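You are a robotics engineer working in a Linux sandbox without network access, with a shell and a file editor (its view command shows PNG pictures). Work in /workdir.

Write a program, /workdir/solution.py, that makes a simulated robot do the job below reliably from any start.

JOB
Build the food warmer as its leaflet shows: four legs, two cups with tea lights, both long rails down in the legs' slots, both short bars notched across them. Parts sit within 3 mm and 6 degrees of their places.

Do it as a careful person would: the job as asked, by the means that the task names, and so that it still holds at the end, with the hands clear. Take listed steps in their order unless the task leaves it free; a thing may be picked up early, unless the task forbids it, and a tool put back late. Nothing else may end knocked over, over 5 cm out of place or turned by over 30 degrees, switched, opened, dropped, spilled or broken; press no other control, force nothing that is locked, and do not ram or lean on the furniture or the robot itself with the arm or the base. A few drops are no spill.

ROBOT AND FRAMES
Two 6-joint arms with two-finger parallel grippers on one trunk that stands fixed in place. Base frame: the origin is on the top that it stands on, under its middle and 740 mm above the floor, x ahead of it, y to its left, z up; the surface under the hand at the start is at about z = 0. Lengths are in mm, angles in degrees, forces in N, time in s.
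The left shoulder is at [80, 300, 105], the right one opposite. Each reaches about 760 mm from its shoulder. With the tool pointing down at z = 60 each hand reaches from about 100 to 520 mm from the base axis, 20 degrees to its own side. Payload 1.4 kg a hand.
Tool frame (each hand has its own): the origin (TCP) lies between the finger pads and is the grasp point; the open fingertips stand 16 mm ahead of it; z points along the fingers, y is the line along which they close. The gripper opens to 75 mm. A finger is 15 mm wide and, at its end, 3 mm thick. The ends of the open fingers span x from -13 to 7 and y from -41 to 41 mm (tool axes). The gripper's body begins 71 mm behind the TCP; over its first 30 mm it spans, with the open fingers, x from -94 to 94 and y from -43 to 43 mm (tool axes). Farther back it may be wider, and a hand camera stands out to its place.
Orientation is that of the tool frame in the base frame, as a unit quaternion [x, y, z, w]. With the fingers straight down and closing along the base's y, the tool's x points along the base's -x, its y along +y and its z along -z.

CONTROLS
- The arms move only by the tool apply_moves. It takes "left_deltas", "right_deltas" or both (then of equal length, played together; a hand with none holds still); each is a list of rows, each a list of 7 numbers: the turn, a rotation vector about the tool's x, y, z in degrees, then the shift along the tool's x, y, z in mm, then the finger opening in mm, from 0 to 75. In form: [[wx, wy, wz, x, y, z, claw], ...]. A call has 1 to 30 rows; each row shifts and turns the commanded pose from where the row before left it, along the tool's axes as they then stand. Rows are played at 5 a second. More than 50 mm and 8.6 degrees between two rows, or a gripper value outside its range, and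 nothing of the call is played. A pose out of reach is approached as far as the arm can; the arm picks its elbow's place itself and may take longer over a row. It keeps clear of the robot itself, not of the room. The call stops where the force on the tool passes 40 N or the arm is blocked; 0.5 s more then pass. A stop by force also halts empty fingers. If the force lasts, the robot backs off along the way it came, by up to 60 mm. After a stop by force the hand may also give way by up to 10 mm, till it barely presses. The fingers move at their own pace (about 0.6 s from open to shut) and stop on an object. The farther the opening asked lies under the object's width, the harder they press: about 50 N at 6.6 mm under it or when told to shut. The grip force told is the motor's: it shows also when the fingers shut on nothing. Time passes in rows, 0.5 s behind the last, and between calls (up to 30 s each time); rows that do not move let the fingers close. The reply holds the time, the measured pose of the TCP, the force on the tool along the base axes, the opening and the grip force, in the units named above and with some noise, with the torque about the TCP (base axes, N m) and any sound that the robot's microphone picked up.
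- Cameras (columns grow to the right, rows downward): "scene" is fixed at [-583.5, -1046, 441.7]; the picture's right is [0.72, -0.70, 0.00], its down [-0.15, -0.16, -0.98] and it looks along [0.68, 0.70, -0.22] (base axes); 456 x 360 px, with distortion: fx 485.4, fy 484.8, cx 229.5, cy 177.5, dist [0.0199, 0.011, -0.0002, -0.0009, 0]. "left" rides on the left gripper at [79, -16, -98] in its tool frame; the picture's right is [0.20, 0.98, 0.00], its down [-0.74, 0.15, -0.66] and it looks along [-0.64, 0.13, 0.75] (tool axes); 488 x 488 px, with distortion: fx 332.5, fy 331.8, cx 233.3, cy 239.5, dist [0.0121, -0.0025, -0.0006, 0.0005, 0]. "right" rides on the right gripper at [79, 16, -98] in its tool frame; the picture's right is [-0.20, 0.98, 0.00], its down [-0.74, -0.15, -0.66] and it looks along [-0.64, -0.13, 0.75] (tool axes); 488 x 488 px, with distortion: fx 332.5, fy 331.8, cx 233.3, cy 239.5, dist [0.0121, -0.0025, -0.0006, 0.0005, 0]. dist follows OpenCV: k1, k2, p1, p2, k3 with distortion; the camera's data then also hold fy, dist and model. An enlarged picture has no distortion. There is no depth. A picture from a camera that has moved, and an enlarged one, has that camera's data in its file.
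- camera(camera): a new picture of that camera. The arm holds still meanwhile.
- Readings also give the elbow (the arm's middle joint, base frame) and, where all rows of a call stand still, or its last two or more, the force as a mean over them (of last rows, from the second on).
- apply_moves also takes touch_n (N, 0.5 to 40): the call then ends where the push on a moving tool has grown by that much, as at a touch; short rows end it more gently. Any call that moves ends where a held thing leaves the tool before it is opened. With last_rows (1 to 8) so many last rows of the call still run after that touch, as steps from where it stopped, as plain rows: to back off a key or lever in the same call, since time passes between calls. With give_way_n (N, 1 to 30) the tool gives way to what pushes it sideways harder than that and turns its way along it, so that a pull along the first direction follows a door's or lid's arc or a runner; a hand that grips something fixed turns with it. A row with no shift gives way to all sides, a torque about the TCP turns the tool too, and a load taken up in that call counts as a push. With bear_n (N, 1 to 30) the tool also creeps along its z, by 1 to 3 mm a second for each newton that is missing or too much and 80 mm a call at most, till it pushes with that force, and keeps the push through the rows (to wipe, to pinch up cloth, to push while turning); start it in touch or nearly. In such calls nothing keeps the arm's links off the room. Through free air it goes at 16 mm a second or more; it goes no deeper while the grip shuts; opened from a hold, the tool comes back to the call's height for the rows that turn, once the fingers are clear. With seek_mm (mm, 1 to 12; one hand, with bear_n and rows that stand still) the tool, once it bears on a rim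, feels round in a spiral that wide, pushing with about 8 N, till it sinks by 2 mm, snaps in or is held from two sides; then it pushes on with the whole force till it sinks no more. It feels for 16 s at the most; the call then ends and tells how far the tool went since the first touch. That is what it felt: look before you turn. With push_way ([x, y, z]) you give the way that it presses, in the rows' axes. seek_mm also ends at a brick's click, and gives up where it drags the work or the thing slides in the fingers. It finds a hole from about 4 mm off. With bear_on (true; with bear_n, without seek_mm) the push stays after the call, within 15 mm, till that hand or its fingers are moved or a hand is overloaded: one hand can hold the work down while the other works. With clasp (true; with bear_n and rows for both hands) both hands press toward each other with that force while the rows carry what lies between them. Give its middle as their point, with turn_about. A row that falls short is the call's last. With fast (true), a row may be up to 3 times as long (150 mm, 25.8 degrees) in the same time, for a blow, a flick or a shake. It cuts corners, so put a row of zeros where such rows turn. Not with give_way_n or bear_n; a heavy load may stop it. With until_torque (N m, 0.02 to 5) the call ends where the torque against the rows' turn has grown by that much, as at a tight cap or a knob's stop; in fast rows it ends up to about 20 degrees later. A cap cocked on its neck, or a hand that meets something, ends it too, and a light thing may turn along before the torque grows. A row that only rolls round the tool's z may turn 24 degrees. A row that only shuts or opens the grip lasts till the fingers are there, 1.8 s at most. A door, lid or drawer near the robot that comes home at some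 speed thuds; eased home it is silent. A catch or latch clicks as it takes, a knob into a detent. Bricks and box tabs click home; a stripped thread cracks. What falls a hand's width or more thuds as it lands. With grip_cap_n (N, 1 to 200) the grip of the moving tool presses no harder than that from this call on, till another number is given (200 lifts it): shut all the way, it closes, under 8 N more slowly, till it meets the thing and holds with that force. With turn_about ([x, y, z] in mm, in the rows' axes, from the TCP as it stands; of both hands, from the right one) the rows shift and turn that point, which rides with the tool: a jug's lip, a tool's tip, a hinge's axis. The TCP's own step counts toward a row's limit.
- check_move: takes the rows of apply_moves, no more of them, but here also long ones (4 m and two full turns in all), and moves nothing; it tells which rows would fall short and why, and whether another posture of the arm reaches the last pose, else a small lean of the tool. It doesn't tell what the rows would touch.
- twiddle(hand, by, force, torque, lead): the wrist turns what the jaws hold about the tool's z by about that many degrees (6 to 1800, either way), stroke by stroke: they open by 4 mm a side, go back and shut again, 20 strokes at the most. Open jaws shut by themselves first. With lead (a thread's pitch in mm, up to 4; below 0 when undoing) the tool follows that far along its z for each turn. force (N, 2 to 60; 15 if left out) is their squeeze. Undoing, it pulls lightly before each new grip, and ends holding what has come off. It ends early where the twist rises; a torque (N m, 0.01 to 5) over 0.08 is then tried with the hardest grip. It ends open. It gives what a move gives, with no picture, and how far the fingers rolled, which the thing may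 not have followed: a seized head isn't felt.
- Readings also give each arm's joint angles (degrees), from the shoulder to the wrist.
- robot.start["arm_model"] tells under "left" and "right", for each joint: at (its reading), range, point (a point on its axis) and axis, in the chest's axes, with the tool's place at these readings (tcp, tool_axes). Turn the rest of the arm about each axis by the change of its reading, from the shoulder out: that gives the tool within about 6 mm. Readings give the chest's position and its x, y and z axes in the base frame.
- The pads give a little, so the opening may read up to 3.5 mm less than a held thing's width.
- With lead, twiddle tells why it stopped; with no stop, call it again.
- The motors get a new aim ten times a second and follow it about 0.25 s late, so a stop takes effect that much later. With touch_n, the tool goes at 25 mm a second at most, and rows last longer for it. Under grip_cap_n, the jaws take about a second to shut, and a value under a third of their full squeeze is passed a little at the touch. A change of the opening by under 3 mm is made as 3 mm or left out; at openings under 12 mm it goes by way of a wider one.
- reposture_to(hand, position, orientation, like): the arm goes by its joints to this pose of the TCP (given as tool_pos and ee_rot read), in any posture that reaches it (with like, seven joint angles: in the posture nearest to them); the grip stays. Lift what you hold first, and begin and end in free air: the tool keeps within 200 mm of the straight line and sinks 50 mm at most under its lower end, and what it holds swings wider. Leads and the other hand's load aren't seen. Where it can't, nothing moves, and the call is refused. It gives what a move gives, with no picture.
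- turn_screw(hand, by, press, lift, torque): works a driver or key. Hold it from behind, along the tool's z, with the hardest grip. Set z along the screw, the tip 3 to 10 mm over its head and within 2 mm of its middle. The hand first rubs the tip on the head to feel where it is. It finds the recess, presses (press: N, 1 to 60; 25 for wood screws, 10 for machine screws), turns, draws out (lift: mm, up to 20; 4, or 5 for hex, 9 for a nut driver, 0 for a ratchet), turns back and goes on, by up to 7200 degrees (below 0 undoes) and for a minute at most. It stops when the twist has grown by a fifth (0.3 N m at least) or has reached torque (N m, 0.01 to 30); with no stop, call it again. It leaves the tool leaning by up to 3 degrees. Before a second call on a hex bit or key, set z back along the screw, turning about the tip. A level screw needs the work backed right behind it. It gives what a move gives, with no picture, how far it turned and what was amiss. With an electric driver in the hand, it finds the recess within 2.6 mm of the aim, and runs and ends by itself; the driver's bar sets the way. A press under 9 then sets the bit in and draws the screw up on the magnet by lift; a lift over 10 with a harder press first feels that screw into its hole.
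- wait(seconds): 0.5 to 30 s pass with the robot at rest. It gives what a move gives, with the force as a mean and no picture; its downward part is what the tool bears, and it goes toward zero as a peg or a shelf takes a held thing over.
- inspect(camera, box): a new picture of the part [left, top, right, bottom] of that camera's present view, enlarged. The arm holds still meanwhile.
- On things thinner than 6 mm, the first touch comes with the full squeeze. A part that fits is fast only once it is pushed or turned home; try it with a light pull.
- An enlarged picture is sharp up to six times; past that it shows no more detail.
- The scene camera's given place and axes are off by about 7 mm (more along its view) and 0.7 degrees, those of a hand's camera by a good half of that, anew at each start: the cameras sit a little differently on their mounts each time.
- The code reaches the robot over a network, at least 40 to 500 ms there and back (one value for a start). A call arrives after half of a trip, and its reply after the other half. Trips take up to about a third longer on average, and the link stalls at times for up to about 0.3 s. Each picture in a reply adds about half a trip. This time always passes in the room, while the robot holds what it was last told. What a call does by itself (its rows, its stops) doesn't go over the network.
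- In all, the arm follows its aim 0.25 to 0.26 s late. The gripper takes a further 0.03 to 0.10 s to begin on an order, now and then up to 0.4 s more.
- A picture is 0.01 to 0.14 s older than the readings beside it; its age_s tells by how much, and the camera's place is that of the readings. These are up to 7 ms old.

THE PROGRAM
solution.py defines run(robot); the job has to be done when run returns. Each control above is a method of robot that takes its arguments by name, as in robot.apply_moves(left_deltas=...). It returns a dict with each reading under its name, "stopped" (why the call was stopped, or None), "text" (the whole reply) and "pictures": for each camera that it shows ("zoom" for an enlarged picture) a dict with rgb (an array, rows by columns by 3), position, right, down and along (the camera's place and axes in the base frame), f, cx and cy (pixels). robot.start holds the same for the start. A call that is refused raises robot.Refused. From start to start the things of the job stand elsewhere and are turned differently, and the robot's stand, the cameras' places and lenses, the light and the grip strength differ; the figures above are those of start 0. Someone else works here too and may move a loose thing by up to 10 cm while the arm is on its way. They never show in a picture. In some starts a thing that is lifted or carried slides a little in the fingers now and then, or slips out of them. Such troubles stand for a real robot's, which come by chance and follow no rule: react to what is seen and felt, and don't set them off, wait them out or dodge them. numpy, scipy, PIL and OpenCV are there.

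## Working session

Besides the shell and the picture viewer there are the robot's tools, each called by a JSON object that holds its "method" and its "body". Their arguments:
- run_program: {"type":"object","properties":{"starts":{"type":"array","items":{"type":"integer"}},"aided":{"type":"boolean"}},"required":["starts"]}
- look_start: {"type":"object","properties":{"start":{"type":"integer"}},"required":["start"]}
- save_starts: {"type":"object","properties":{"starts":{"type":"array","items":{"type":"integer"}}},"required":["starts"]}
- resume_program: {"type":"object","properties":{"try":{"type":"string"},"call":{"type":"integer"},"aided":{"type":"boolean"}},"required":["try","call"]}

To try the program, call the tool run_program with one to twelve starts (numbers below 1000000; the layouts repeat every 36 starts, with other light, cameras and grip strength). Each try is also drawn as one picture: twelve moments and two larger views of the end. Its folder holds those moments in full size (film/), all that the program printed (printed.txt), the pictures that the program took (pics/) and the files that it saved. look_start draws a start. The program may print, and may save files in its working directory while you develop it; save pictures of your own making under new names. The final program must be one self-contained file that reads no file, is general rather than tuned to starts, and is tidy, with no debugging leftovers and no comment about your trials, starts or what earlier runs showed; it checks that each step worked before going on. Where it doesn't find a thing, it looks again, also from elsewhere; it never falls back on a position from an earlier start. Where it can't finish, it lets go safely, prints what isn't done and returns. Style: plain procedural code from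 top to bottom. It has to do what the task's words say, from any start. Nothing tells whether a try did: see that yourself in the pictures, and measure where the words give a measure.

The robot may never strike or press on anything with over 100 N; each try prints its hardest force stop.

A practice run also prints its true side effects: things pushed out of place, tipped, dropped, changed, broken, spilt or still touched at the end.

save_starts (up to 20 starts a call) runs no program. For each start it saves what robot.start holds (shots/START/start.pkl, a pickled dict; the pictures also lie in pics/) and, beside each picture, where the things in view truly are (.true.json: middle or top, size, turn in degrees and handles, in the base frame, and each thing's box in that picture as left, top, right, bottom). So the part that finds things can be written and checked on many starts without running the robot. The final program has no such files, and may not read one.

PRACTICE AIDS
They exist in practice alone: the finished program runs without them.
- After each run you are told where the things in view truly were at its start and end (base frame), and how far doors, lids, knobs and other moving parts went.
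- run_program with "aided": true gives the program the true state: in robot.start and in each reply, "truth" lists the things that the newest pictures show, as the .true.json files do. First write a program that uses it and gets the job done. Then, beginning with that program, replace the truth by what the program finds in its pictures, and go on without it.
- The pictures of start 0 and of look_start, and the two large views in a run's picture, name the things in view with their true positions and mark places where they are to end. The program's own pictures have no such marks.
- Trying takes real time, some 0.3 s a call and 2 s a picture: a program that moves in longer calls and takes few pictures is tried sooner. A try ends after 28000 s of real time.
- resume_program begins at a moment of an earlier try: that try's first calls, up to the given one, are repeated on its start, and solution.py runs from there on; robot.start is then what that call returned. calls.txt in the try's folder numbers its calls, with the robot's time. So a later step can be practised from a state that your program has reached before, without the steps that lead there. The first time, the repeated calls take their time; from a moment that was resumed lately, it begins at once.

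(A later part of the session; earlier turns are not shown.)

```bash
cd /workdir; ls; wc -l src/*.py; cat src/j_work.py
```

```text
exp
pics
runs
shots
solution.py
src
src_021
src_022
src_024
src_026
src_027
start0
tools
  167 src/a_geometry.py
  102 src/b_models.py
  192 src/c_fit.py
  129 src/d_arm.py
   77 src/e_room.py
  218 src/f_find.py
  262 src/g_plan.py
  169 src/h_move.py
  226 src/i_look.py
  382 src/j_work.py
 1924 total


# ---------------------------------------------------------------- taking and putting

# How well a part has to be lined up over a rim, and how far it can be off once it sits: along and about x, y and z.
LEEWAY = dict(cup=(0.6, 0.6, 2, 2, 2, 20), light=(0.8, 0.8, 2, 2.5, 2.5, 20), leg=(0.6, 0.6, 2, 1.5, 1.5, 1.7),
              rail=(1.4, 0.7, 2, 2, 0.8, 0.4), bar=(1, 1, 2, 2, 1.2, 0.8))
PLAY = dict(cup=(0.6, 0.6, 0.3, 0.3, 0.3, 0.1), light=(1.2, 1.2, 0.3, 0.3, 0.3, 0.1), leg=(0.4, 0.4, 0.15, 0.2, 0.2, 1),
            rail=(0.8, 0.5, 0.2, 2, 0.1, 0.3), bar=(0.8, 0.8, 0.2, 2, 0.15, 0.5))
GRIP = dict(cup=25, light=15, leg=200, rail=200, bar=200)
HOVER, UP, PATIENCE = 4.5, np.array([0, 0, 1.0]), 30
RUBS = ((0, 0, 0), (2.5, 0, 1), (-2.5, 0, -1), (0, 2.5, 1), (0, -2.5, -1))


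def line_up(hand, tool, leeway, tries=16):
    """Settles the tool at a pose, judged by the error at its pads."""
    goal = readings_for(hand, tool)
    settle(hand, goal, slopes_of(hand, goal, shift(*PAD)) / np.c_[[2, 1.2, 1.5, 1.5, 3, 1.5]] / leeway, tries)


def approach(hand, part, grasp, opening, way=UP):
    """Brings a hand over a part and measures that from near by. Tells whether it lies as was planned for."""
    kind, planned = part["kind"], part["pose"]
    tool = planned @ grasp
    state["tried"].append((hand, readings_for(hand, tool)))
    over = middle(kind, planned) @ way + min(extent(kind, way @ planned[:3, :3]), SIZE[kind][2] + 25) / 2 + 10
    over -= (at(tool, hand_balls(hand, opening)[BODY_BALLS:, :3]) @ way).min()
    stands = [shift(*way * (max(over + back * tool[:3, 2] @ way, 0) + up)) @ tool @ shift(0, 0, -back)
              for up in (0, 30) for back in (70, 45, 20)]
    joints = readings_for(hand, np.array(stands))
    gaps = clearance(hand, joints, hand_balls(hand, 75), obstacles(hand, part))[0]
    merits = np.minimum(gaps, 12) + 3 * np.minimum(joint_room(joints), 0) - trunk_costs(hand, joints, 75)
    travel(hand, joints[merits.argmax()].clip(LOWEST, HIGHEST), 75)
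    for spread in (8, 2):
        sight(hand, part, spread)
        change = untwist(inv(planned) @ part["pose"])
        if norm(change[:3]) > 35 or norm(change[3:]) > 15:
            return False
        if spread == 8:
            glide(hand, shift(*over * way) @ part["pose"] @ grasp, claw=opening)
    line_up(hand, shift(*over * way) @ part["pose"] @ grasp, 2)
    return True


def take(hand, part, grasp):
    """Picks a part up, or takes it from the other hand."""
    kind, offered = part["kind"], OTHER[hand] in state["held"]
    width, way = extent(kind, grasp[:3, 1]), part["pose"][:3, 2] if offered else UP
    if not approach(hand, part, grasp, width + (SPARE if offered else spare_for(part["pose"])), way):
        return
    tool = part["pose"] @ grasp
    glide(hand, shift(*way) @ tool, 6)
    if (at(true_pose(hand), PAD) - at(tool, PAD)) @ way < 5.5:
        line_up(hand, tool, 1, 4)
    if norm(at(true_pose(hand), PAD) - at(tool, PAD)) > 5:
        glide(hand, shift(*way * 40) @ true_pose(hand), 6, free=False)
        forget(part)
        raise RuntimeError(f"something is in the way to a {kind}")
    relax(hand, claw=0, rest=6, grip_cap_n=GRIP[kind])
    dbg.say("gripped", kind, state["opening"][hand])  #DBG
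    if not -4 < state["opening"][hand] - width < 2.5:
        withdraw(hand, max(width, state["opening"][hand]), way * 40)
        forget(part)
        raise RuntimeError(f"the fingers missed a {kind}")
    state["held"] = {hand: part}
    part.update(in_hand=inv(grasp), grasp=grasp, width=width, bias=np.zeros(3), tries=0)
    if not offered:
        part["origin"] = part["pose"]
        glide(hand, shift(0, 0, 35) @ true_pose(hand), 4, free=False)


def drag(kind):
    """Drags a part that no hand can get around into the open, by pressing the fingertips on it."""
    plans = [plan for part, hand in itertools.product(loose(kind), SIDE) for plan in drag_plans(hand, part)]
    if not plans:
        for part in loose(kind):
            forget(part)
        raise RuntimeError(f"no {kind} is within reach")
    _, hand, part, press, way = min(plans, key=cost_of)
    dbg.say("DRAG", kind, hand, way[:3, 3])  #DBG
    park(OTHER[hand])
    if approach(hand, part, press, 0):
        tool = shift(0, 0, -9) @ part["pose"] @ press
        glide(hand, tool, 4, free=False)
        glide(hand, way @ tool, 4, free=False)
        glide(hand, shift(0, 0, 40) @ true_pose(hand), 6, free=False)
        part["pose"] = way @ part["pose"]


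def holds(hand):
    return -4 < state["opening"][hand] - state["held"][hand]["width"] < 2.5


def relax(hand, **options):
    """Takes the push out of an arm without moving it."""
    play(hand, state["joints"][hand] + sag_and_drag(hand, angles(hand)[None])[0], **options)


def withdraw(hand, width, way):
    """Opens the fingers a little and draws them away."""
    relax(hand, rest=1)
    play(hand, [], claw=width + 12, rest=4)
    glide(hand, shift(*way) @ true_pose(hand), 6, free=False)


def let_go(hand):
    part = state["held"][hand]
    part["pose"] = pose_of(part)
    del state["held"][hand]
    withdraw(hand, part["width"], UP * (50 if part["kind"] == "leg" else 30))


def put_down(hand):
    """Lets go of a part where it was picked up, or else at a free spot of the table."""
    part, blocks = state["held"][hand], obstacles(hand)
    kind, origin = part["kind"], part["origin"]
    x, y, yaw = state["random"].uniform((150, -330, 0), (470, 330, 360), (400, 3)).T
    spots = shift(x, y, 0) @ turn(2, yaw)
    spots = np.r_[spots, spots @ shift(*-origin[:2, 3], -lowest(kind, origin)) @ origin]
    points = at(spots, part_balls(kind, np.eye(4))[:, :3])
    gaps = np.min([distance(points, other).min(1) for other in blocks], 0)
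    for poses in (origin[None], spots[gaps > min(70, gaps.max() - 15)]):
        costs, poses = reach_costs(hand, poses, inv(part["in_hand"])[None], part["width"] + 12, blocks, slack=3)
        if costs[0] < np.inf:
            tool = poses[0] @ inv(part["in_hand"])
            travel(hand, raised(hand, readings_for(hand, tool).clip(LOWEST, HIGHEST), [45])[0])
            glide(hand, tool, 4, free=False)
            return let_go(hand)
    raise RuntimeError(f"there is no place to put a {kind} down")


def hand_over(giver, places):
    """Passes the held part to the other hand, which takes it the right way up."""
    part, taker = state["held"][giver], OTHER[giver]
    park(taker)
    _, joints, grasp = hand_over_plan(giver, part, part["in_hand"], taker_wishes(taker, part, places))
    if joints is None:
        put_down(giver)
        raise RuntimeError(f"a {part['kind']} cannot be brought to its place as it was held")
    travel(giver, joints)
    see_held(giver, look_at(giver, part["kind"], pose_of(part)))
    part["pose"], width = pose_of(part), part["width"]
    attempt(take, taker, part, grasp)
    empty = giver if taker in state["held"] else taker
    if empty == giver:
        withdraw(giver, width, -60 * true_pose(giver)[:3, 2])
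    else:
        glide(taker, true_pose(taker) @ shift(0, 0, -50), 6, free=False)
    park(empty)


def height_over(hand, seat):
    """How far the higher end of the held part is above its seat."""
    part = state["held"][hand]
    reach = 0.8 * SIZE[part["kind"]][0]
    return at(inv(seat) @ pose_of(part), [(reach, 0, 0), (-reach, 0, 0)])[:, 2].max()


def stroke_model(hand, seat, gate):
    """The joint angles from which the shoulder alone would swing the held part into a gate, and the weights of their errors."""
    part = state["held"][hand]
    goal = readings_for(hand, seat @ shift(0, 0, gate) @ inv(part["in_hand"]))
    slopes = slopes_of(hand, goal, part["in_hand"])
    shoulder = np.eye(6)[1] / slopes[2, 1]
    weights = slopes - np.outer((slopes @ shoulder) * (1, 1, 0, 1, 1, 1), slopes[2])
    return goal + HOVER * shoulder, weights / np.array(LEEWAY[part["kind"]])[:, None], shoulder


def pass_gate(hand, base, seat, gate):
    """Lines the held part up over a rim and swings it in. Gives the base's pose as last measured, or None if it would not line up."""
    goal, weights, shoulder = stroke_model(hand, base @ seat, gate)
    for _ in range(4):
        if norm(weights @ (angles(hand) - goal)) > 7 and gate == GATES[state["held"][hand]["kind"]][0]:
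            glide(hand, true_pose(hand, goal + 13 * shoulder), 6)
            settle(hand, goal + 10 * shoulder, weights / 3.5, 5)
        settle(hand, goal, weights)
        base = measure(hand)
        goal, weights, shoulder = stroke_model(hand, base @ seat, gate)
        dbg.say("hover", weights @ (angles(hand) - goal))  #DBG
        if norm(weights @ (angles(hand) - goal)) < 1.6:
            break
    if norm(weights @ (angles(hand) - goal)) > 4:
        return None
    for push in (3, 6):
        if height_over(hand, base @ seat) > gate - 2:
            lead(hand, [angles(hand) - (height_over(hand, base @ seat) - gate + push) * shoulder], free=False)
            dbg.say("stroke", untwist(inv(base @ seat) @ pose_of(state["held"][hand])))  #DBG
    return base


def lower(hand, seat, low_enough):
    """Leads the held part down to its seat, and rubs it about where it comes to a stand too high."""
    part = state["held"][hand]
    height, end, stands = height_over(hand, seat), LET_GO[part["kind"]], 0
    while height > end + 1 and stands < (len(RUBS) if height > low_enough else 1):
        x, y, spin = RUBS[stands]
        rubbed = shift(x, y, max(height - 8, end - 3)) @ turn(2, 4 * spin * (part["kind"] == "leg"))
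        glide(hand, seat @ rubbed @ inv(part["in_hand"]), 3, free=False)
        height, last = height_over(hand, seat), height
        stands = 0 if height < last - 2 else stands + 1
        dbg.say("down", stands, untwist(inv(seat) @ pose_of(part)))  #DBG


def seat_for(hand, place):
    """The pose on the base in which a hand can bring its part to a place, or None."""
    part = state["held"][hand]
    costs, seats = place_costs(hand, part, place, inv(part["in_hand"])[None], slack=3)
    return inv(base_pose()) @ seats[0] if costs[0] < np.inf else None


def put(hand, place):
    """Sets the held part into its place and checks that it sits."""
    part = state["held"][hand]
    kind, seat = part["kind"], seat_for(hand, place)
    gate, low_enough = GATES[kind][0], min(GATES[kind][-1] - 2, 6)
    park(OTHER[hand])
    entry = readings_for(hand, base_pose() @ seat @ shift(0, 0, gate) @ inv(part["in_hand"])).clip(LOWEST, HIGHEST)
    state["tried"].append((hand, entry))
    travel(hand, raised(hand, entry, [70 if kind == "leg" else 40])[0])
    if landmarks_seen(hand, true_pose(hand)) < 2:
        see_held(hand, look_at(hand, kind, pose_of(part)))
        if seat_for(hand, place) is None:
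            return
        glide(hand, base_pose() @ seat @ shift(0, 0, gate + 20) @ inv(part["in_hand"]))
    state["doubts"][36:, 36:] += np.diag([0.5, 0.5, 0.2]) ** 2
    base = measure(hand)
    for _ in range(4):
        if seat_for(hand, place) is None:
            return
        base = pass_gate(hand, base, seat, gate)
        if base is None:
            break
        lower(hand, base @ seat, low_enough)
        base = measure(hand)
        height = height_over(hand, base @ seat)
        dbg.say("PASSED", kind, gate, "height", height, untwist(inv(base @ seat) @ pose_of(part)))  #DBG
        if norm((inv(base @ seat) @ pose_of(part))[:2, 3]) > max(4.5, gate / 3):
            break
        if height < low_enough:
            let_go(hand)
            glide(hand, true_pose(hand) @ shift(0, 0, -25), claw=75, free=False)
            return check(hand, part, place)
        gate = min(GATES[kind], key=lambda gate: abs(gate - height))
        if abs(gate - height) < 4:
            # It stands on the rim, which tells how far it was misjudged along the line of sight.
            ray = true_pose(hand)[:3, :3] @ (part["in_hand"][:3, 3] - state["mount"][hand][:3, 3])
            correction = 0.7 * (gate - height) * ray / min(ray[2], -0.6 * norm(ray)) @ true_pose(hand)[:3, :3]
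            part.update(bias=part["bias"] + correction, in_hand=shift(*correction) @ part["in_hand"])
        glide(hand, shift(0, 0, gate + HOVER - height) @ true_pose(hand), 3, free=False)
    raise RuntimeError(f"a {kind} does not go in")


def sits(kind, pose, seat, eye):
    """Whether a pose is that of the seat, allowing for an error along the line of sight."""
    offset = min(inv(seat) @ pose @ SYMMETRY[kind], key=lambda offset: norm(untwist(offset)[3:]))
    ends = np.array([(x * SIZE[kind][0], 0, SIZE[kind][2]) for x in (0.7, -0.7)])
    seen = at(offset, ends)
    rays = unit(seen - at(inv(seat), eye))
    depths = (ends - seen)[:, 2:] / rays[:, 2:]
    return np.abs(depths).max() < 7 and np.abs(seen + depths * rays - ends).max() < 2.7 and norm(untwist(offset)[3:]) < 6


def judge(views, part, place):
    """The pose on the base of a part that sits in this place. If it does not, gives None and measures it as loose."""
    kind, nominal = PLACES[place]
    base = see_base(views, placed(SHAPES[kind][1], base_pose() @ nominal))
    if base is None:
        return None
    seat, others = base @ seat_of(place), solids_near(at(base, nominal[:3, 3]), part)
    bound, _, bound_share = fit(views, SHAPES[kind], [seat], doubt(PLAY[kind]), others)
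    guesses = [seat @ shift(0, 0, gate) for gate in GATES[kind]] + list(seat @ ALIKE[kind]) + [part["pose"]]
    free, _, share = fit(views, SHAPES[kind], guesses, doubt((2, 2, 2, 3, 2, 0.1 if SIZE[kind][3] else 2)), others)
    off = untwist(inv(base @ nominal) @ bound)
    dbg.say("CHECK", kind, bound_share, off, "free", share, untwist(inv(base @ nominal) @ free))  #DBG
    if max(share, bound_share) > 0.5 and sits(kind, bound if bound_share > share - 0.02 else free, seat, views[0]["pose"][:3, 3]):
        return nominal @ twist(off * (1, 1, 0, kind in ("rail", "bar"), 0, not SIZE[kind][3]))
    if share > part["share"]:
        part.update(pose=free, share=share)


def check(hand, part, place):
    """Looks whether a part sits in its place, from the side if it is flat or in doubt. Then it counts as part of the warmer."""
    kind, nominal = PLACES[place]
    target, part["share"] = base_pose() @ nominal, 0
    postures = viewpoints(hand, middle(kind, target), 170, 300, 2, floor=60, across=target[:3, 0])
    for joints in [None] * (kind not in ("rail", "bar") or not postures) + postures:
        if joints is not None:
            travel(hand, joints)
        on_base = judge(look_at(hand, kind, target), part, place)
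        if on_base is not None:
            return part.update(place=place, on_base=on_base)
    if part["share"] < 0.55:
        forget(part)
    raise RuntimeError(f"a {kind} does not sit in its place")


def open_places():
    """The places of the first kind of part that is not complete."""
    places = [place for place in range(len(PLACES)) if all(part["place"] != place for part in on_warmer())]
    return [place for place in places if PLACES[place][0] == PLACES[places[0]][0]]


def bring(hand, places):
    """Takes the held part to the place it was meant for or to another, passes it on, or puts it back for a new grip."""
    part = state["held"][hand]
    part["tries"] += 1
    if part["tries"] > 3:
        return put_down(hand)
    for place in sorted(places, key=lambda place: place != part["meant_for"]):
        if part["meant_for"] != OTHER[hand] and seat_for(hand, place) is not None:
            return put(hand, place)
    hand_over(hand, places)


def after_slip(hand, places):
    """Looks whether a part that left the fingers has dropped into its place. Otherwise it has to be found anew."""
    part = state["held"][hand]
    part["pose"] = pose_of(part)
    del state["held"][hand]
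    park(hand)
    target = middle(part["kind"], part["pose"])
    for place in places:
        if norm((target - at(base_pose(), PLACES[place][1][:3, 3]))[:2]) < 25:
            for joints in viewpoints(hand, target, 170, 350, 1, floor=60):
                travel(hand, joints, 75)
                return check(hand, part, place)
    forget(part)


def next_step(places):
    kind = PLACES[places[0]][0]
    for hand in state["held"]:
        if not holds(hand):
            return after_slip(hand, places)
    for hand in list(state["adrift"]):
        park(hand)
    if "base" in state["last_seen"]:
        return look_for("base")
    for hand in state["held"]:
        return bring(hand, places)
    if missing(kind):
        look_for(kind)
    job = choose_job(places)
    if not job:
        return drag(kind)
    part, hand, part["pose"], grasp, part["meant_for"] = job
    park(OTHER[hand])
    take(hand, part, grasp)


def attempt(step, *arguments):
    """Runs a step, and tells of any trouble."""
    try:
        step(*arguments)
    except (RuntimeError, state["robot"].Refused) as trouble:
        print(trouble)
        dbg.say("TROUBLE", trouble)  #DBG


def work():
    steps = 0
    while open_places() and steps < PATIENCE:
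        dbg.checkpoint()  #DBG
        done = len(on_warmer())
        attempt(next_step, open_places())
        steps += 1
        if len(on_warmer()) > done:
            steps, state["tried"] = 0, []
    for hand in SIDE:
        if hand in state["held"]:
            attempt(put_down, hand)
        if hand in state["held"]:
            attempt(let_go, hand)
        attempt(park, hand)
    left_over = [kind for place, (kind, _) in enumerate(PLACES) if all(part["place"] != place for part in on_warmer())]
    print("Not in place: " + ", ".join(left_over) if left_over else "The food warmer is built.")


def run(robot):
    begin(robot)
    survey()
    work()
```

```bash
cd /workdir; cat src/g_plan.py
```

```text
# ---------------------------------------------------------------- planning

# The leaflet's order, with each part's place on the base.
PLACES = ([("cup", shift(x, 0, 13)) for x in (40, -40)] + [("light", shift(x, 0, 18)) for x in (40, -40)]
          + [("leg", shift(x, y, 13)) for x, y in np.multiply(CORNERS, (90, 56))]
          + [("rail", shift(0, y, 82.5)) for y in (56, -56)] + [("bar", shift(x, 0, 82.5) @ turn(2, 90)) for x in (42, -42)])
PLACES_OF = {kind: [place for place, (other, _) in enumerate(PLACES) if other == kind] for kind, _ in PLACES}
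# How far above its place a part meets each rim that it has to pass, and at what height it is let go.
GATES = dict(cup=(6.1,), light=(15,), leg=(22,), rail=(14, 4), bar=(24, 11.6))
LET_GO = dict(cup=0, light=3, leg=0, rail=0, bar=0)
# The points of a part at which another kind of part carries it.
BEARINGS = {("light", "cup"): [(0, 0, 0)], ("rail", "leg"): [(90, 0, 8), (-90, 0, 8)], ("bar", "rail"): [(56, 0, 12), (-56, 0, 12)]}
PAD, SPARE, SPOTS = np.array([-2, 0, 9]), 20, (-62, -24, -12, 0, 12, 24, 62)
SYMMETRY = {kind: turn(2, np.arange(0, 360, 15)) if SIZE[kind][3] else HALF_TURN for kind in GATES}
LANDMARKS = [(x, y, z) for x in (-90, -40, 0, 40, 90) for y in (-56, 0, 56) for z in (13, 35) if z < 20 or abs(x * y) > 5000]
TRUNK = [block(np.eye(4), 0, 0, 60, 48), block(turn(1, -14), 0, 0, 700, 30)]
TRUNK += [block(shift(60, 300 * side, z), *size) for side in (1, -1) for z, *size in ((0, 36, 100, 20), (55, 0, 0, 105, 55))]


def grasp(frame, tilt):
    """The tool's pose with its pads at a frame, closing along the frame's y and tilted about it from straight down."""
    return frame @ turn(1, -tilt) @ TOOL_DOWN @ shift(*-PAD)


def tip_grasp(frame, tilt):
    """The same, but with the lowest corner of the fingertips level with the frame."""
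    tool = grasp(np.eye(4), tilt)
    return frame @ shift(0, 0, -at(tool, [(7, 0, 16), (-13, 0, 16), (-35, 0, -12)])[:, 2].min()) @ tool


def upright_grasps(kind):
    """The ways to hold a part from above: the tool's pose in its frame, and what speaks against it."""
    found = []
    if kind in ("cup", "light"):
        for tilt in range(-21, 50, 7):
            found.append((tip_grasp(shift(0, 0, 8 if kind == "cup" else 14), tilt), abs(tilt - 12) / 30))
    if kind == "leg":
        for z, yaw, tilt in itertools.product((56, 68), (0, 90), range(-20, 70, 8)):
            found.append((grasp(shift(0, 0, z) @ turn(2, yaw), tilt), abs(tilt - 14) / 30 + (z > 60) + max(tilt - 35, 0) / 6))
    if kind in ("rail", "bar"):
        for x, tilt in itertools.product(SPOTS, range(-35, 60, 7)):
            end_unseen = tilt < (SIZE[kind][0] + x - 50) / 2
            found.append((tip_grasp(shift(x, 0, 14), tilt), abs(tilt - 20) / 30 + abs(x + 18) / 30 + 2 * (abs(x) > 30) + 2 * end_unseen))
    return [np.array(column) for column in zip(*found)]


GRASPS = {kind: upright_grasps(kind) for kind in GATES}


def extent(kind, direction):
    """How thick a part is along a direction of its own frame."""
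    half_x, half_y, height, radius = SIZE[kind]
    return np.abs(direction) @ (2 * half_x, 2 * half_y, height) + 2 * radius * norm(direction[:2])


def makeshift_grasps(kind, pose):
    """The ways to pick up a part that has fallen over."""
    up, is_round = pose[2, :3], SIZE[kind][3] > 0
    upturned = is_round and up[2] < -0.7
    along = np.eye(3)[0 if upturned or kind in ("rail", "bar") else 2]
    up = unit(up - along * (up @ along))
    if upturned or not is_round:
        up = np.sign(up) * np.eye(3)[np.abs(up).argmax()]
    level = shift(0, 0, SIZE[kind][2] / 2)
    level[:3, :3] = np.c_[along, np.cross(up, along), up]
    depth = min(extent(kind, up) / 2, 8)
    spots = [0] if is_round else [x for x in SPOTS if abs(x) < extent(kind, along) / 2 - 9]
    found = [(tip_grasp(level @ spin @ shift(x, 0, -share * depth), tilt), abs(tilt - 7) / 30 + abs(x) / 25 + 4 * (1 - share))
             for spin, x, share, tilt in itertools.product(SYMMETRY[kind] if upturned else HALF_TURN, spots, (1, 0.3), range(-49, 50, 7))]
    return [np.array(column) for column in zip(*found)]


def rested(kind, pose):
    """A measured pose with two likely errors taken out: a small roll about the part's length, and a part sunk into the table."""
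    axis, centre = 2 if kind == "leg" else 0, shift(0, 0, SIZE[kind][2] / 2)
    if not SIZE[kind][3] and abs(pose[2, axis]) < 0.75:
        roll = (np.degrees(np.arctan2(pose[2, (axis + 2) % 3], pose[2, (axis + 1) % 3])) + 45) % 90 - 45
        pose = pose @ centre @ turn(axis, roll * (abs(roll) < 10)) @ inv(centre)
    return shift(0, 0, max(-lowest(kind, pose), 0)) @ pose


def spare_for(pose):
    """How much wider than a part the fingers open. One that lies may have little room around it, and cannot topple."""
    return SPARE if tilt_of(pose) < 40 else 12


def obstacles(hand, apart_from=None):
    """All that an arm has to keep clear of."""
    base, other = base_pose(), OTHER[hand]
    resting = angles(other) if other in state["held"] else parked(other)
    blocks = TRUNK + [block(shift(740, 0, 0), 50, 900, 900)]
    blocks += [block(shift(*point - (0, 0, 45)), 0, 0, 90, 55) for point in arm_balls(other, resting)[0]]
    blocks += [block(true_pose(other, resting) @ shift(0, 0, -170), 95, 55, 186), part_block("base", base)]
    blocks += [block(base @ shift(x, y, 0), 14, 14, 35) for x, y in np.multiply(CORNERS, (90, 56))]
    blocks += [part_block(part["kind"], pose_of(part)) for part in state["parts"]
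               if part is not apart_from and part is not state["held"].get(hand)]
    return blocks + state["racks"] + state["fixtures"]


def loose(kind):
    return [part for part in of_kind(kind) if "place" not in part]


def pose_of(part):
    for hand, held in state["held"].items():
        if part is held:
            return true_pose(hand) @ part["in_hand"]
    return base_pose() @ part["on_base"] if "place" in part else part["pose"]


def posture_costs(hand, tools, lift, slack=0):
    """The joint angles for poses of the tool, and what speaks against them: joints near their ends (also after a lift),
    a long reach, and likeness to what has been tried in vain."""
    joints = readings_for(hand, tools)
    room = np.minimum(joint_room(joints), joint_room(readings_for(hand, lift @ tools))) + slack
    costs = np.where(room > 1, (5 / room.clip(1)) ** 2 + (joints[:, 4] / 50) ** 2 + (joints[:, 5] / 110) ** 2, np.inf)
    reach = norm(tools[:, :2, 3] - (60, 300 * SIDE[hand]), axis=1)
    costs += (-35 - joints[:, 2]).clip(0) / 6 + ((reach - 520).clip(0) / 18) ** 2
    return joints, costs + sum(3 / (1 + (norm(joints - tried, axis=1) / 20) ** 2) for arm, tried in state["tried"] if arm == hand)


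def trunk_costs(hand, joints, opening):
    """What speaks against postures that bring a hand near the robot's own body, from which the robot keeps a wide berth."""
    balls = hand_balls(hand, opening)
    return (45 - clearance(hand, joints, np.c_[balls[:, :3], balls[:, 3].clip(max=10)], TRUNK)[0]).clip(0) / 3


def reach_costs(hand, poses, grasps, opening, blocks, slack=0):
    """What speaks against each grasp of a part, and which of these poses of it suits that grasp best."""
    joints, costs = posture_costs(hand, (poses[:, None] @ grasps).reshape(-1, 4, 4), shift(0, 0, 30), slack)
    good = costs < np.inf
    if good.any():
        gaps, lows = clearance(hand, joints[good], hand_balls(hand, opening), blocks)
        body = lows[:, :BODY_BALLS].min(1)
        gaps = np.minimum(gaps, np.minimum(body - 6, lows.min(1) + 5)) + 1.5 * slack
        costs[good] += np.where(gaps > 2, 20 / gaps.clip(1) + (40 - body).clip(0) / 8, np.inf)
        costs[good] += trunk_costs(hand, joints[good], opening)
    costs = costs.reshape(len(poses), -1)
    return costs.min(0), poses[costs.argmin(0)]


def seat_of(place):
    """A place's pose on the base, moved along with the parts that carry it."""
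    kind, seat = PLACES[place]
    spots, moves = [], []
    for part in on_warmer():
        nominal = PLACES[part["place"]][1]
        for spot in at(seat, BEARINGS.get((kind, part["kind"]), np.zeros((0, 3)))):
            if distance(spot, part_block(part["kind"], nominal)) < 5:
                spots.append(spot)
                moves.append(at(part["on_base"] @ inv(nominal), spot) - spot)
    if not spots:
        return seat
    moves = np.array(moves) @ seat[:3, :3]
    spread = at(inv(seat), spots)[:, 0]
    return seat @ shift(*moves.mean(0)[:2], 0) @ turn(2, np.degrees(spread @ moves[:, 1] / (spread @ spread + 1)))


def landmarks_seen(hand, tools):
    """How many landmarks of the base a hand's camera has in its picture at each of these poses of the tool."""
    local = at(inv(tools @ state["mount"][hand]) @ base_pose(), LANDMARKS)
    return (np.abs(local[..., :2]).max(-1) < 0.68 * local[..., 2]).sum(-1)


def place_costs(hand, part, place, grasps, slack=0):
    kind = part["kind"]
    poses = shift(0, 0, 1.6 * LET_GO[kind]) @ base_pose() @ seat_of(place) @ SYMMETRY[kind]
    costs, poses = reach_costs(hand, poses, grasps, extent(kind, grasps[0, :3, 1]) + 10, obstacles(hand, part), slack)
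    costs += 10 / (1 + landmarks_seen(hand, shift(0, 0, GATES[kind][0] + 10) @ poses @ grasps))
    return np.where(np.abs(grasps[:, 2, 1]) < 0.3, costs, np.inf), shift(0, 0, -1.6 * LET_GO[kind]) @ poses


def ball_gaps(first, first_sizes, second, second_sizes):
    """How near two sets of balls come to each other, for each of many positions."""
    return (norm(first[..., None, :] - second[..., None, :, :], axis=-1) - first_sizes[:, None] - second_sizes).min((-1, -2))


def hand_over_plan(giver, part, in_hand, wishes):
    """The cost of passing a part to the other hand in the air, the giver's joint angles and the taker's grasp.
    The wishes tell what speaks against each upright grasp for the taker."""
    kind, taker, random = part["kind"], OTHER[giver], state["random"]
    grasps = (SYMMETRY[kind][:, None] @ GRASPS[kind][0]).reshape(-1, 4, 4)
    own, other = hand_balls(giver, extent(kind, in_hand[1, :3]) + 6), hand_balls(taker, extent(kind, grasps[0, :3, 1]) + SPARE)
    gaps = np.min([ball_gaps(at(in_hand @ shift(0, 0, up) @ grasps, other[:, :3]), other[:, 3], own[:, :3], own[:, 3])
                   for up in (0, 25)], 0)
    costs = np.where(gaps > 3, np.tile(wishes, len(SYMMETRY[kind])) + 30 / gaps.clip(1), np.inf)
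    chosen = np.argsort(costs)[:40]
    poses = shift(*random.uniform((200, -90, 150), (430, 90, 320), (2000, 3)).T)
    poses[:, :3, :3] = Rotation.from_quat(random.normal(size=(2000, 4))).as_matrix()
    poses = poses[poses[:, 2, 2] > -0.2]
    giving, giver_costs = posture_costs(giver, poses @ inv(in_hand), np.eye(4))
    poses, giving, giver_costs = (values[giver_costs < 8] for values in (poses, giving, giver_costs))
    lifts = np.repeat(shift(*60 * poses[:, :3, 2].T), len(chosen), 0)
    taking, totals = posture_costs(taker, (poses[:, None] @ grasps[chosen]).reshape(-1, 4, 4), lifts)
    totals += (giver_costs[:, None] + costs[chosen]).ravel()
    fixed = [part_block(thing["kind"], pose_of(thing)) for thing in state["parts"] if thing is not part] + state["fixtures"]
    for index in np.argsort(totals)[:min(60, (totals < np.inf).sum())]:
        arms = [(giver, giving[index // len(chosen)], own), (taker, taking[index], other)]
        links_apart = ball_gaps(*arm_balls(*arms[0][:2]), *arm_balls(*arms[1][:2]))
        clear = [clearance(hand, joints[None], balls, fixed) for hand, joints, balls in arms]
        if links_apart > 60 and all(gaps[0] > 30 and lows.min() > 70 for gaps, lows in clear):
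            return totals[index], arms[0][1], grasps[chosen[index % len(chosen)]]
    return np.inf, None, None


def taker_wishes(hand, part, places):
    grasps, drawbacks = GRASPS[part["kind"]]
    return drawbacks + np.min([place_costs(hand, part, place, grasps)[0] for place in places], 0).clip(max=30)


def cost_of(plan):
    return plan[0]


def choose_job(places):
    """The part, hand, pose of the part and grasp that suit the most awkward of these places best, and that place.
    Where no hand can well bring a part there by itself, the job may be to pass it to the other hand."""
    kind = PLACES[places[0]][0]
    jobs, detours = {place: [] for place in places}, []
    in_the_way = [part for part in loose(kind) if distance(middle(kind, part["pose"]), block(base_pose(), 112, 80, 150)) < 5]
    for part, hand in itertools.product(in_the_way or loose(kind), SIDE):
        part["pose"] = rested(kind, part["pose"])
        upright = tilt_of(part["pose"]) < 40
        grasps, drawbacks = GRASPS[kind] if upright else makeshift_grasps(kind, part["pose"])
        costs, poses = reach_costs(hand, part["pose"] @ (SYMMETRY[kind] if upright else np.eye(4)[None]), grasps,
                                   extent(kind, grasps[0, :3, 1]) + spare_for(part["pose"]), obstacles(hand, part))
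        costs += drawbacks
        detours += [(costs[i], part, hand, poses[i], grasps[i]) for i in np.argsort(costs)[:40]]
        for place in places:
            total = costs + place_costs(hand, part, place, grasps)[0]
            best = total.argmin()
            jobs[place] += [(total[best], part, hand, poses[best], grasps[best], place)] * int(total[best] < np.inf)
    job, planned = max((min(found, key=cost_of) for found in jobs.values() if found), key=cost_of, default=(np.inf,)), 0
    dbg.say("jobs", kind, [(min(f, key=cost_of)[2], p, round(min(f, key=cost_of)[0], 1)) for p, f in jobs.items() if f])  #DBG
    for cost, part, hand, pose, tool in sorted(detours, key=cost_of):
        if cost + 13 < job[0] and planned < 12:
            cost += 6 + hand_over_plan(hand, part, inv(tool), taker_wishes(OTHER[hand], part, places))[0]
            job, planned = min(job, (cost, part, hand, pose, tool, OTHER[hand]), key=cost_of), planned + (cost < np.inf)
    if len(job) > 1 and job[5] in SIDE: dbg.say("detours", kind, [(job[2], round(job[0], 1))])  #DBG
    return job[1:]


def drag_plans(hand, part):
    """Ways to drag a part to where it can be gripped: the cost, hand, part, the tool's pose on the part, and the shift."""
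    kind, pose, blocks = part["kind"], part["pose"], obstacles(hand, part)
    balls, ends = part_balls(kind, pose), np.concatenate([rim(length, 0, 16) for length in (35, 65, 100)])
    swept = balls[:, :3] + ends[:, None, None] * np.linspace(0, 1, 9)[:, None, None]
    gaps = np.min([distance(swept, other) - balls[:, 3] for other in blocks], 0).min(-1)
    centre = middle(kind, pose)[:2]
    top = shift(*centre, balls[norm(balls[:, :2] - centre, axis=1) < 18, 2:].sum(1).max())
    presses = np.array([tip_grasp(top @ turn(2, yaw), tilt) for yaw in range(0, 360, 30) for tilt in range(-14, 43, 14)])
    grasps, plans = GRASPS[kind][0] if tilt_of(pose) < 40 else makeshift_grasps(kind, pose)[0], []
    for end in ends[gaps.min(1) > min(gaps[0, 0], 3) - 3]:
        way = shift(*end)
        costs = sum(reach_costs(hand, moved[None], presses, 0, blocks)[0] for moved in (np.eye(4), way))
        grip = min(reach_costs(either, (way @ pose)[None], grasps, extent(kind, grasps[0, :3, 1]) + 30,
                               obstacles(either, part))[0].min() for either in SIDE)
        if costs.min() + grip < np.inf:
            plans.append((costs.min() + grip + norm(end) / 20, hand, part, inv(pose) @ presses[costs.argmin()], way))
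    return plans
```

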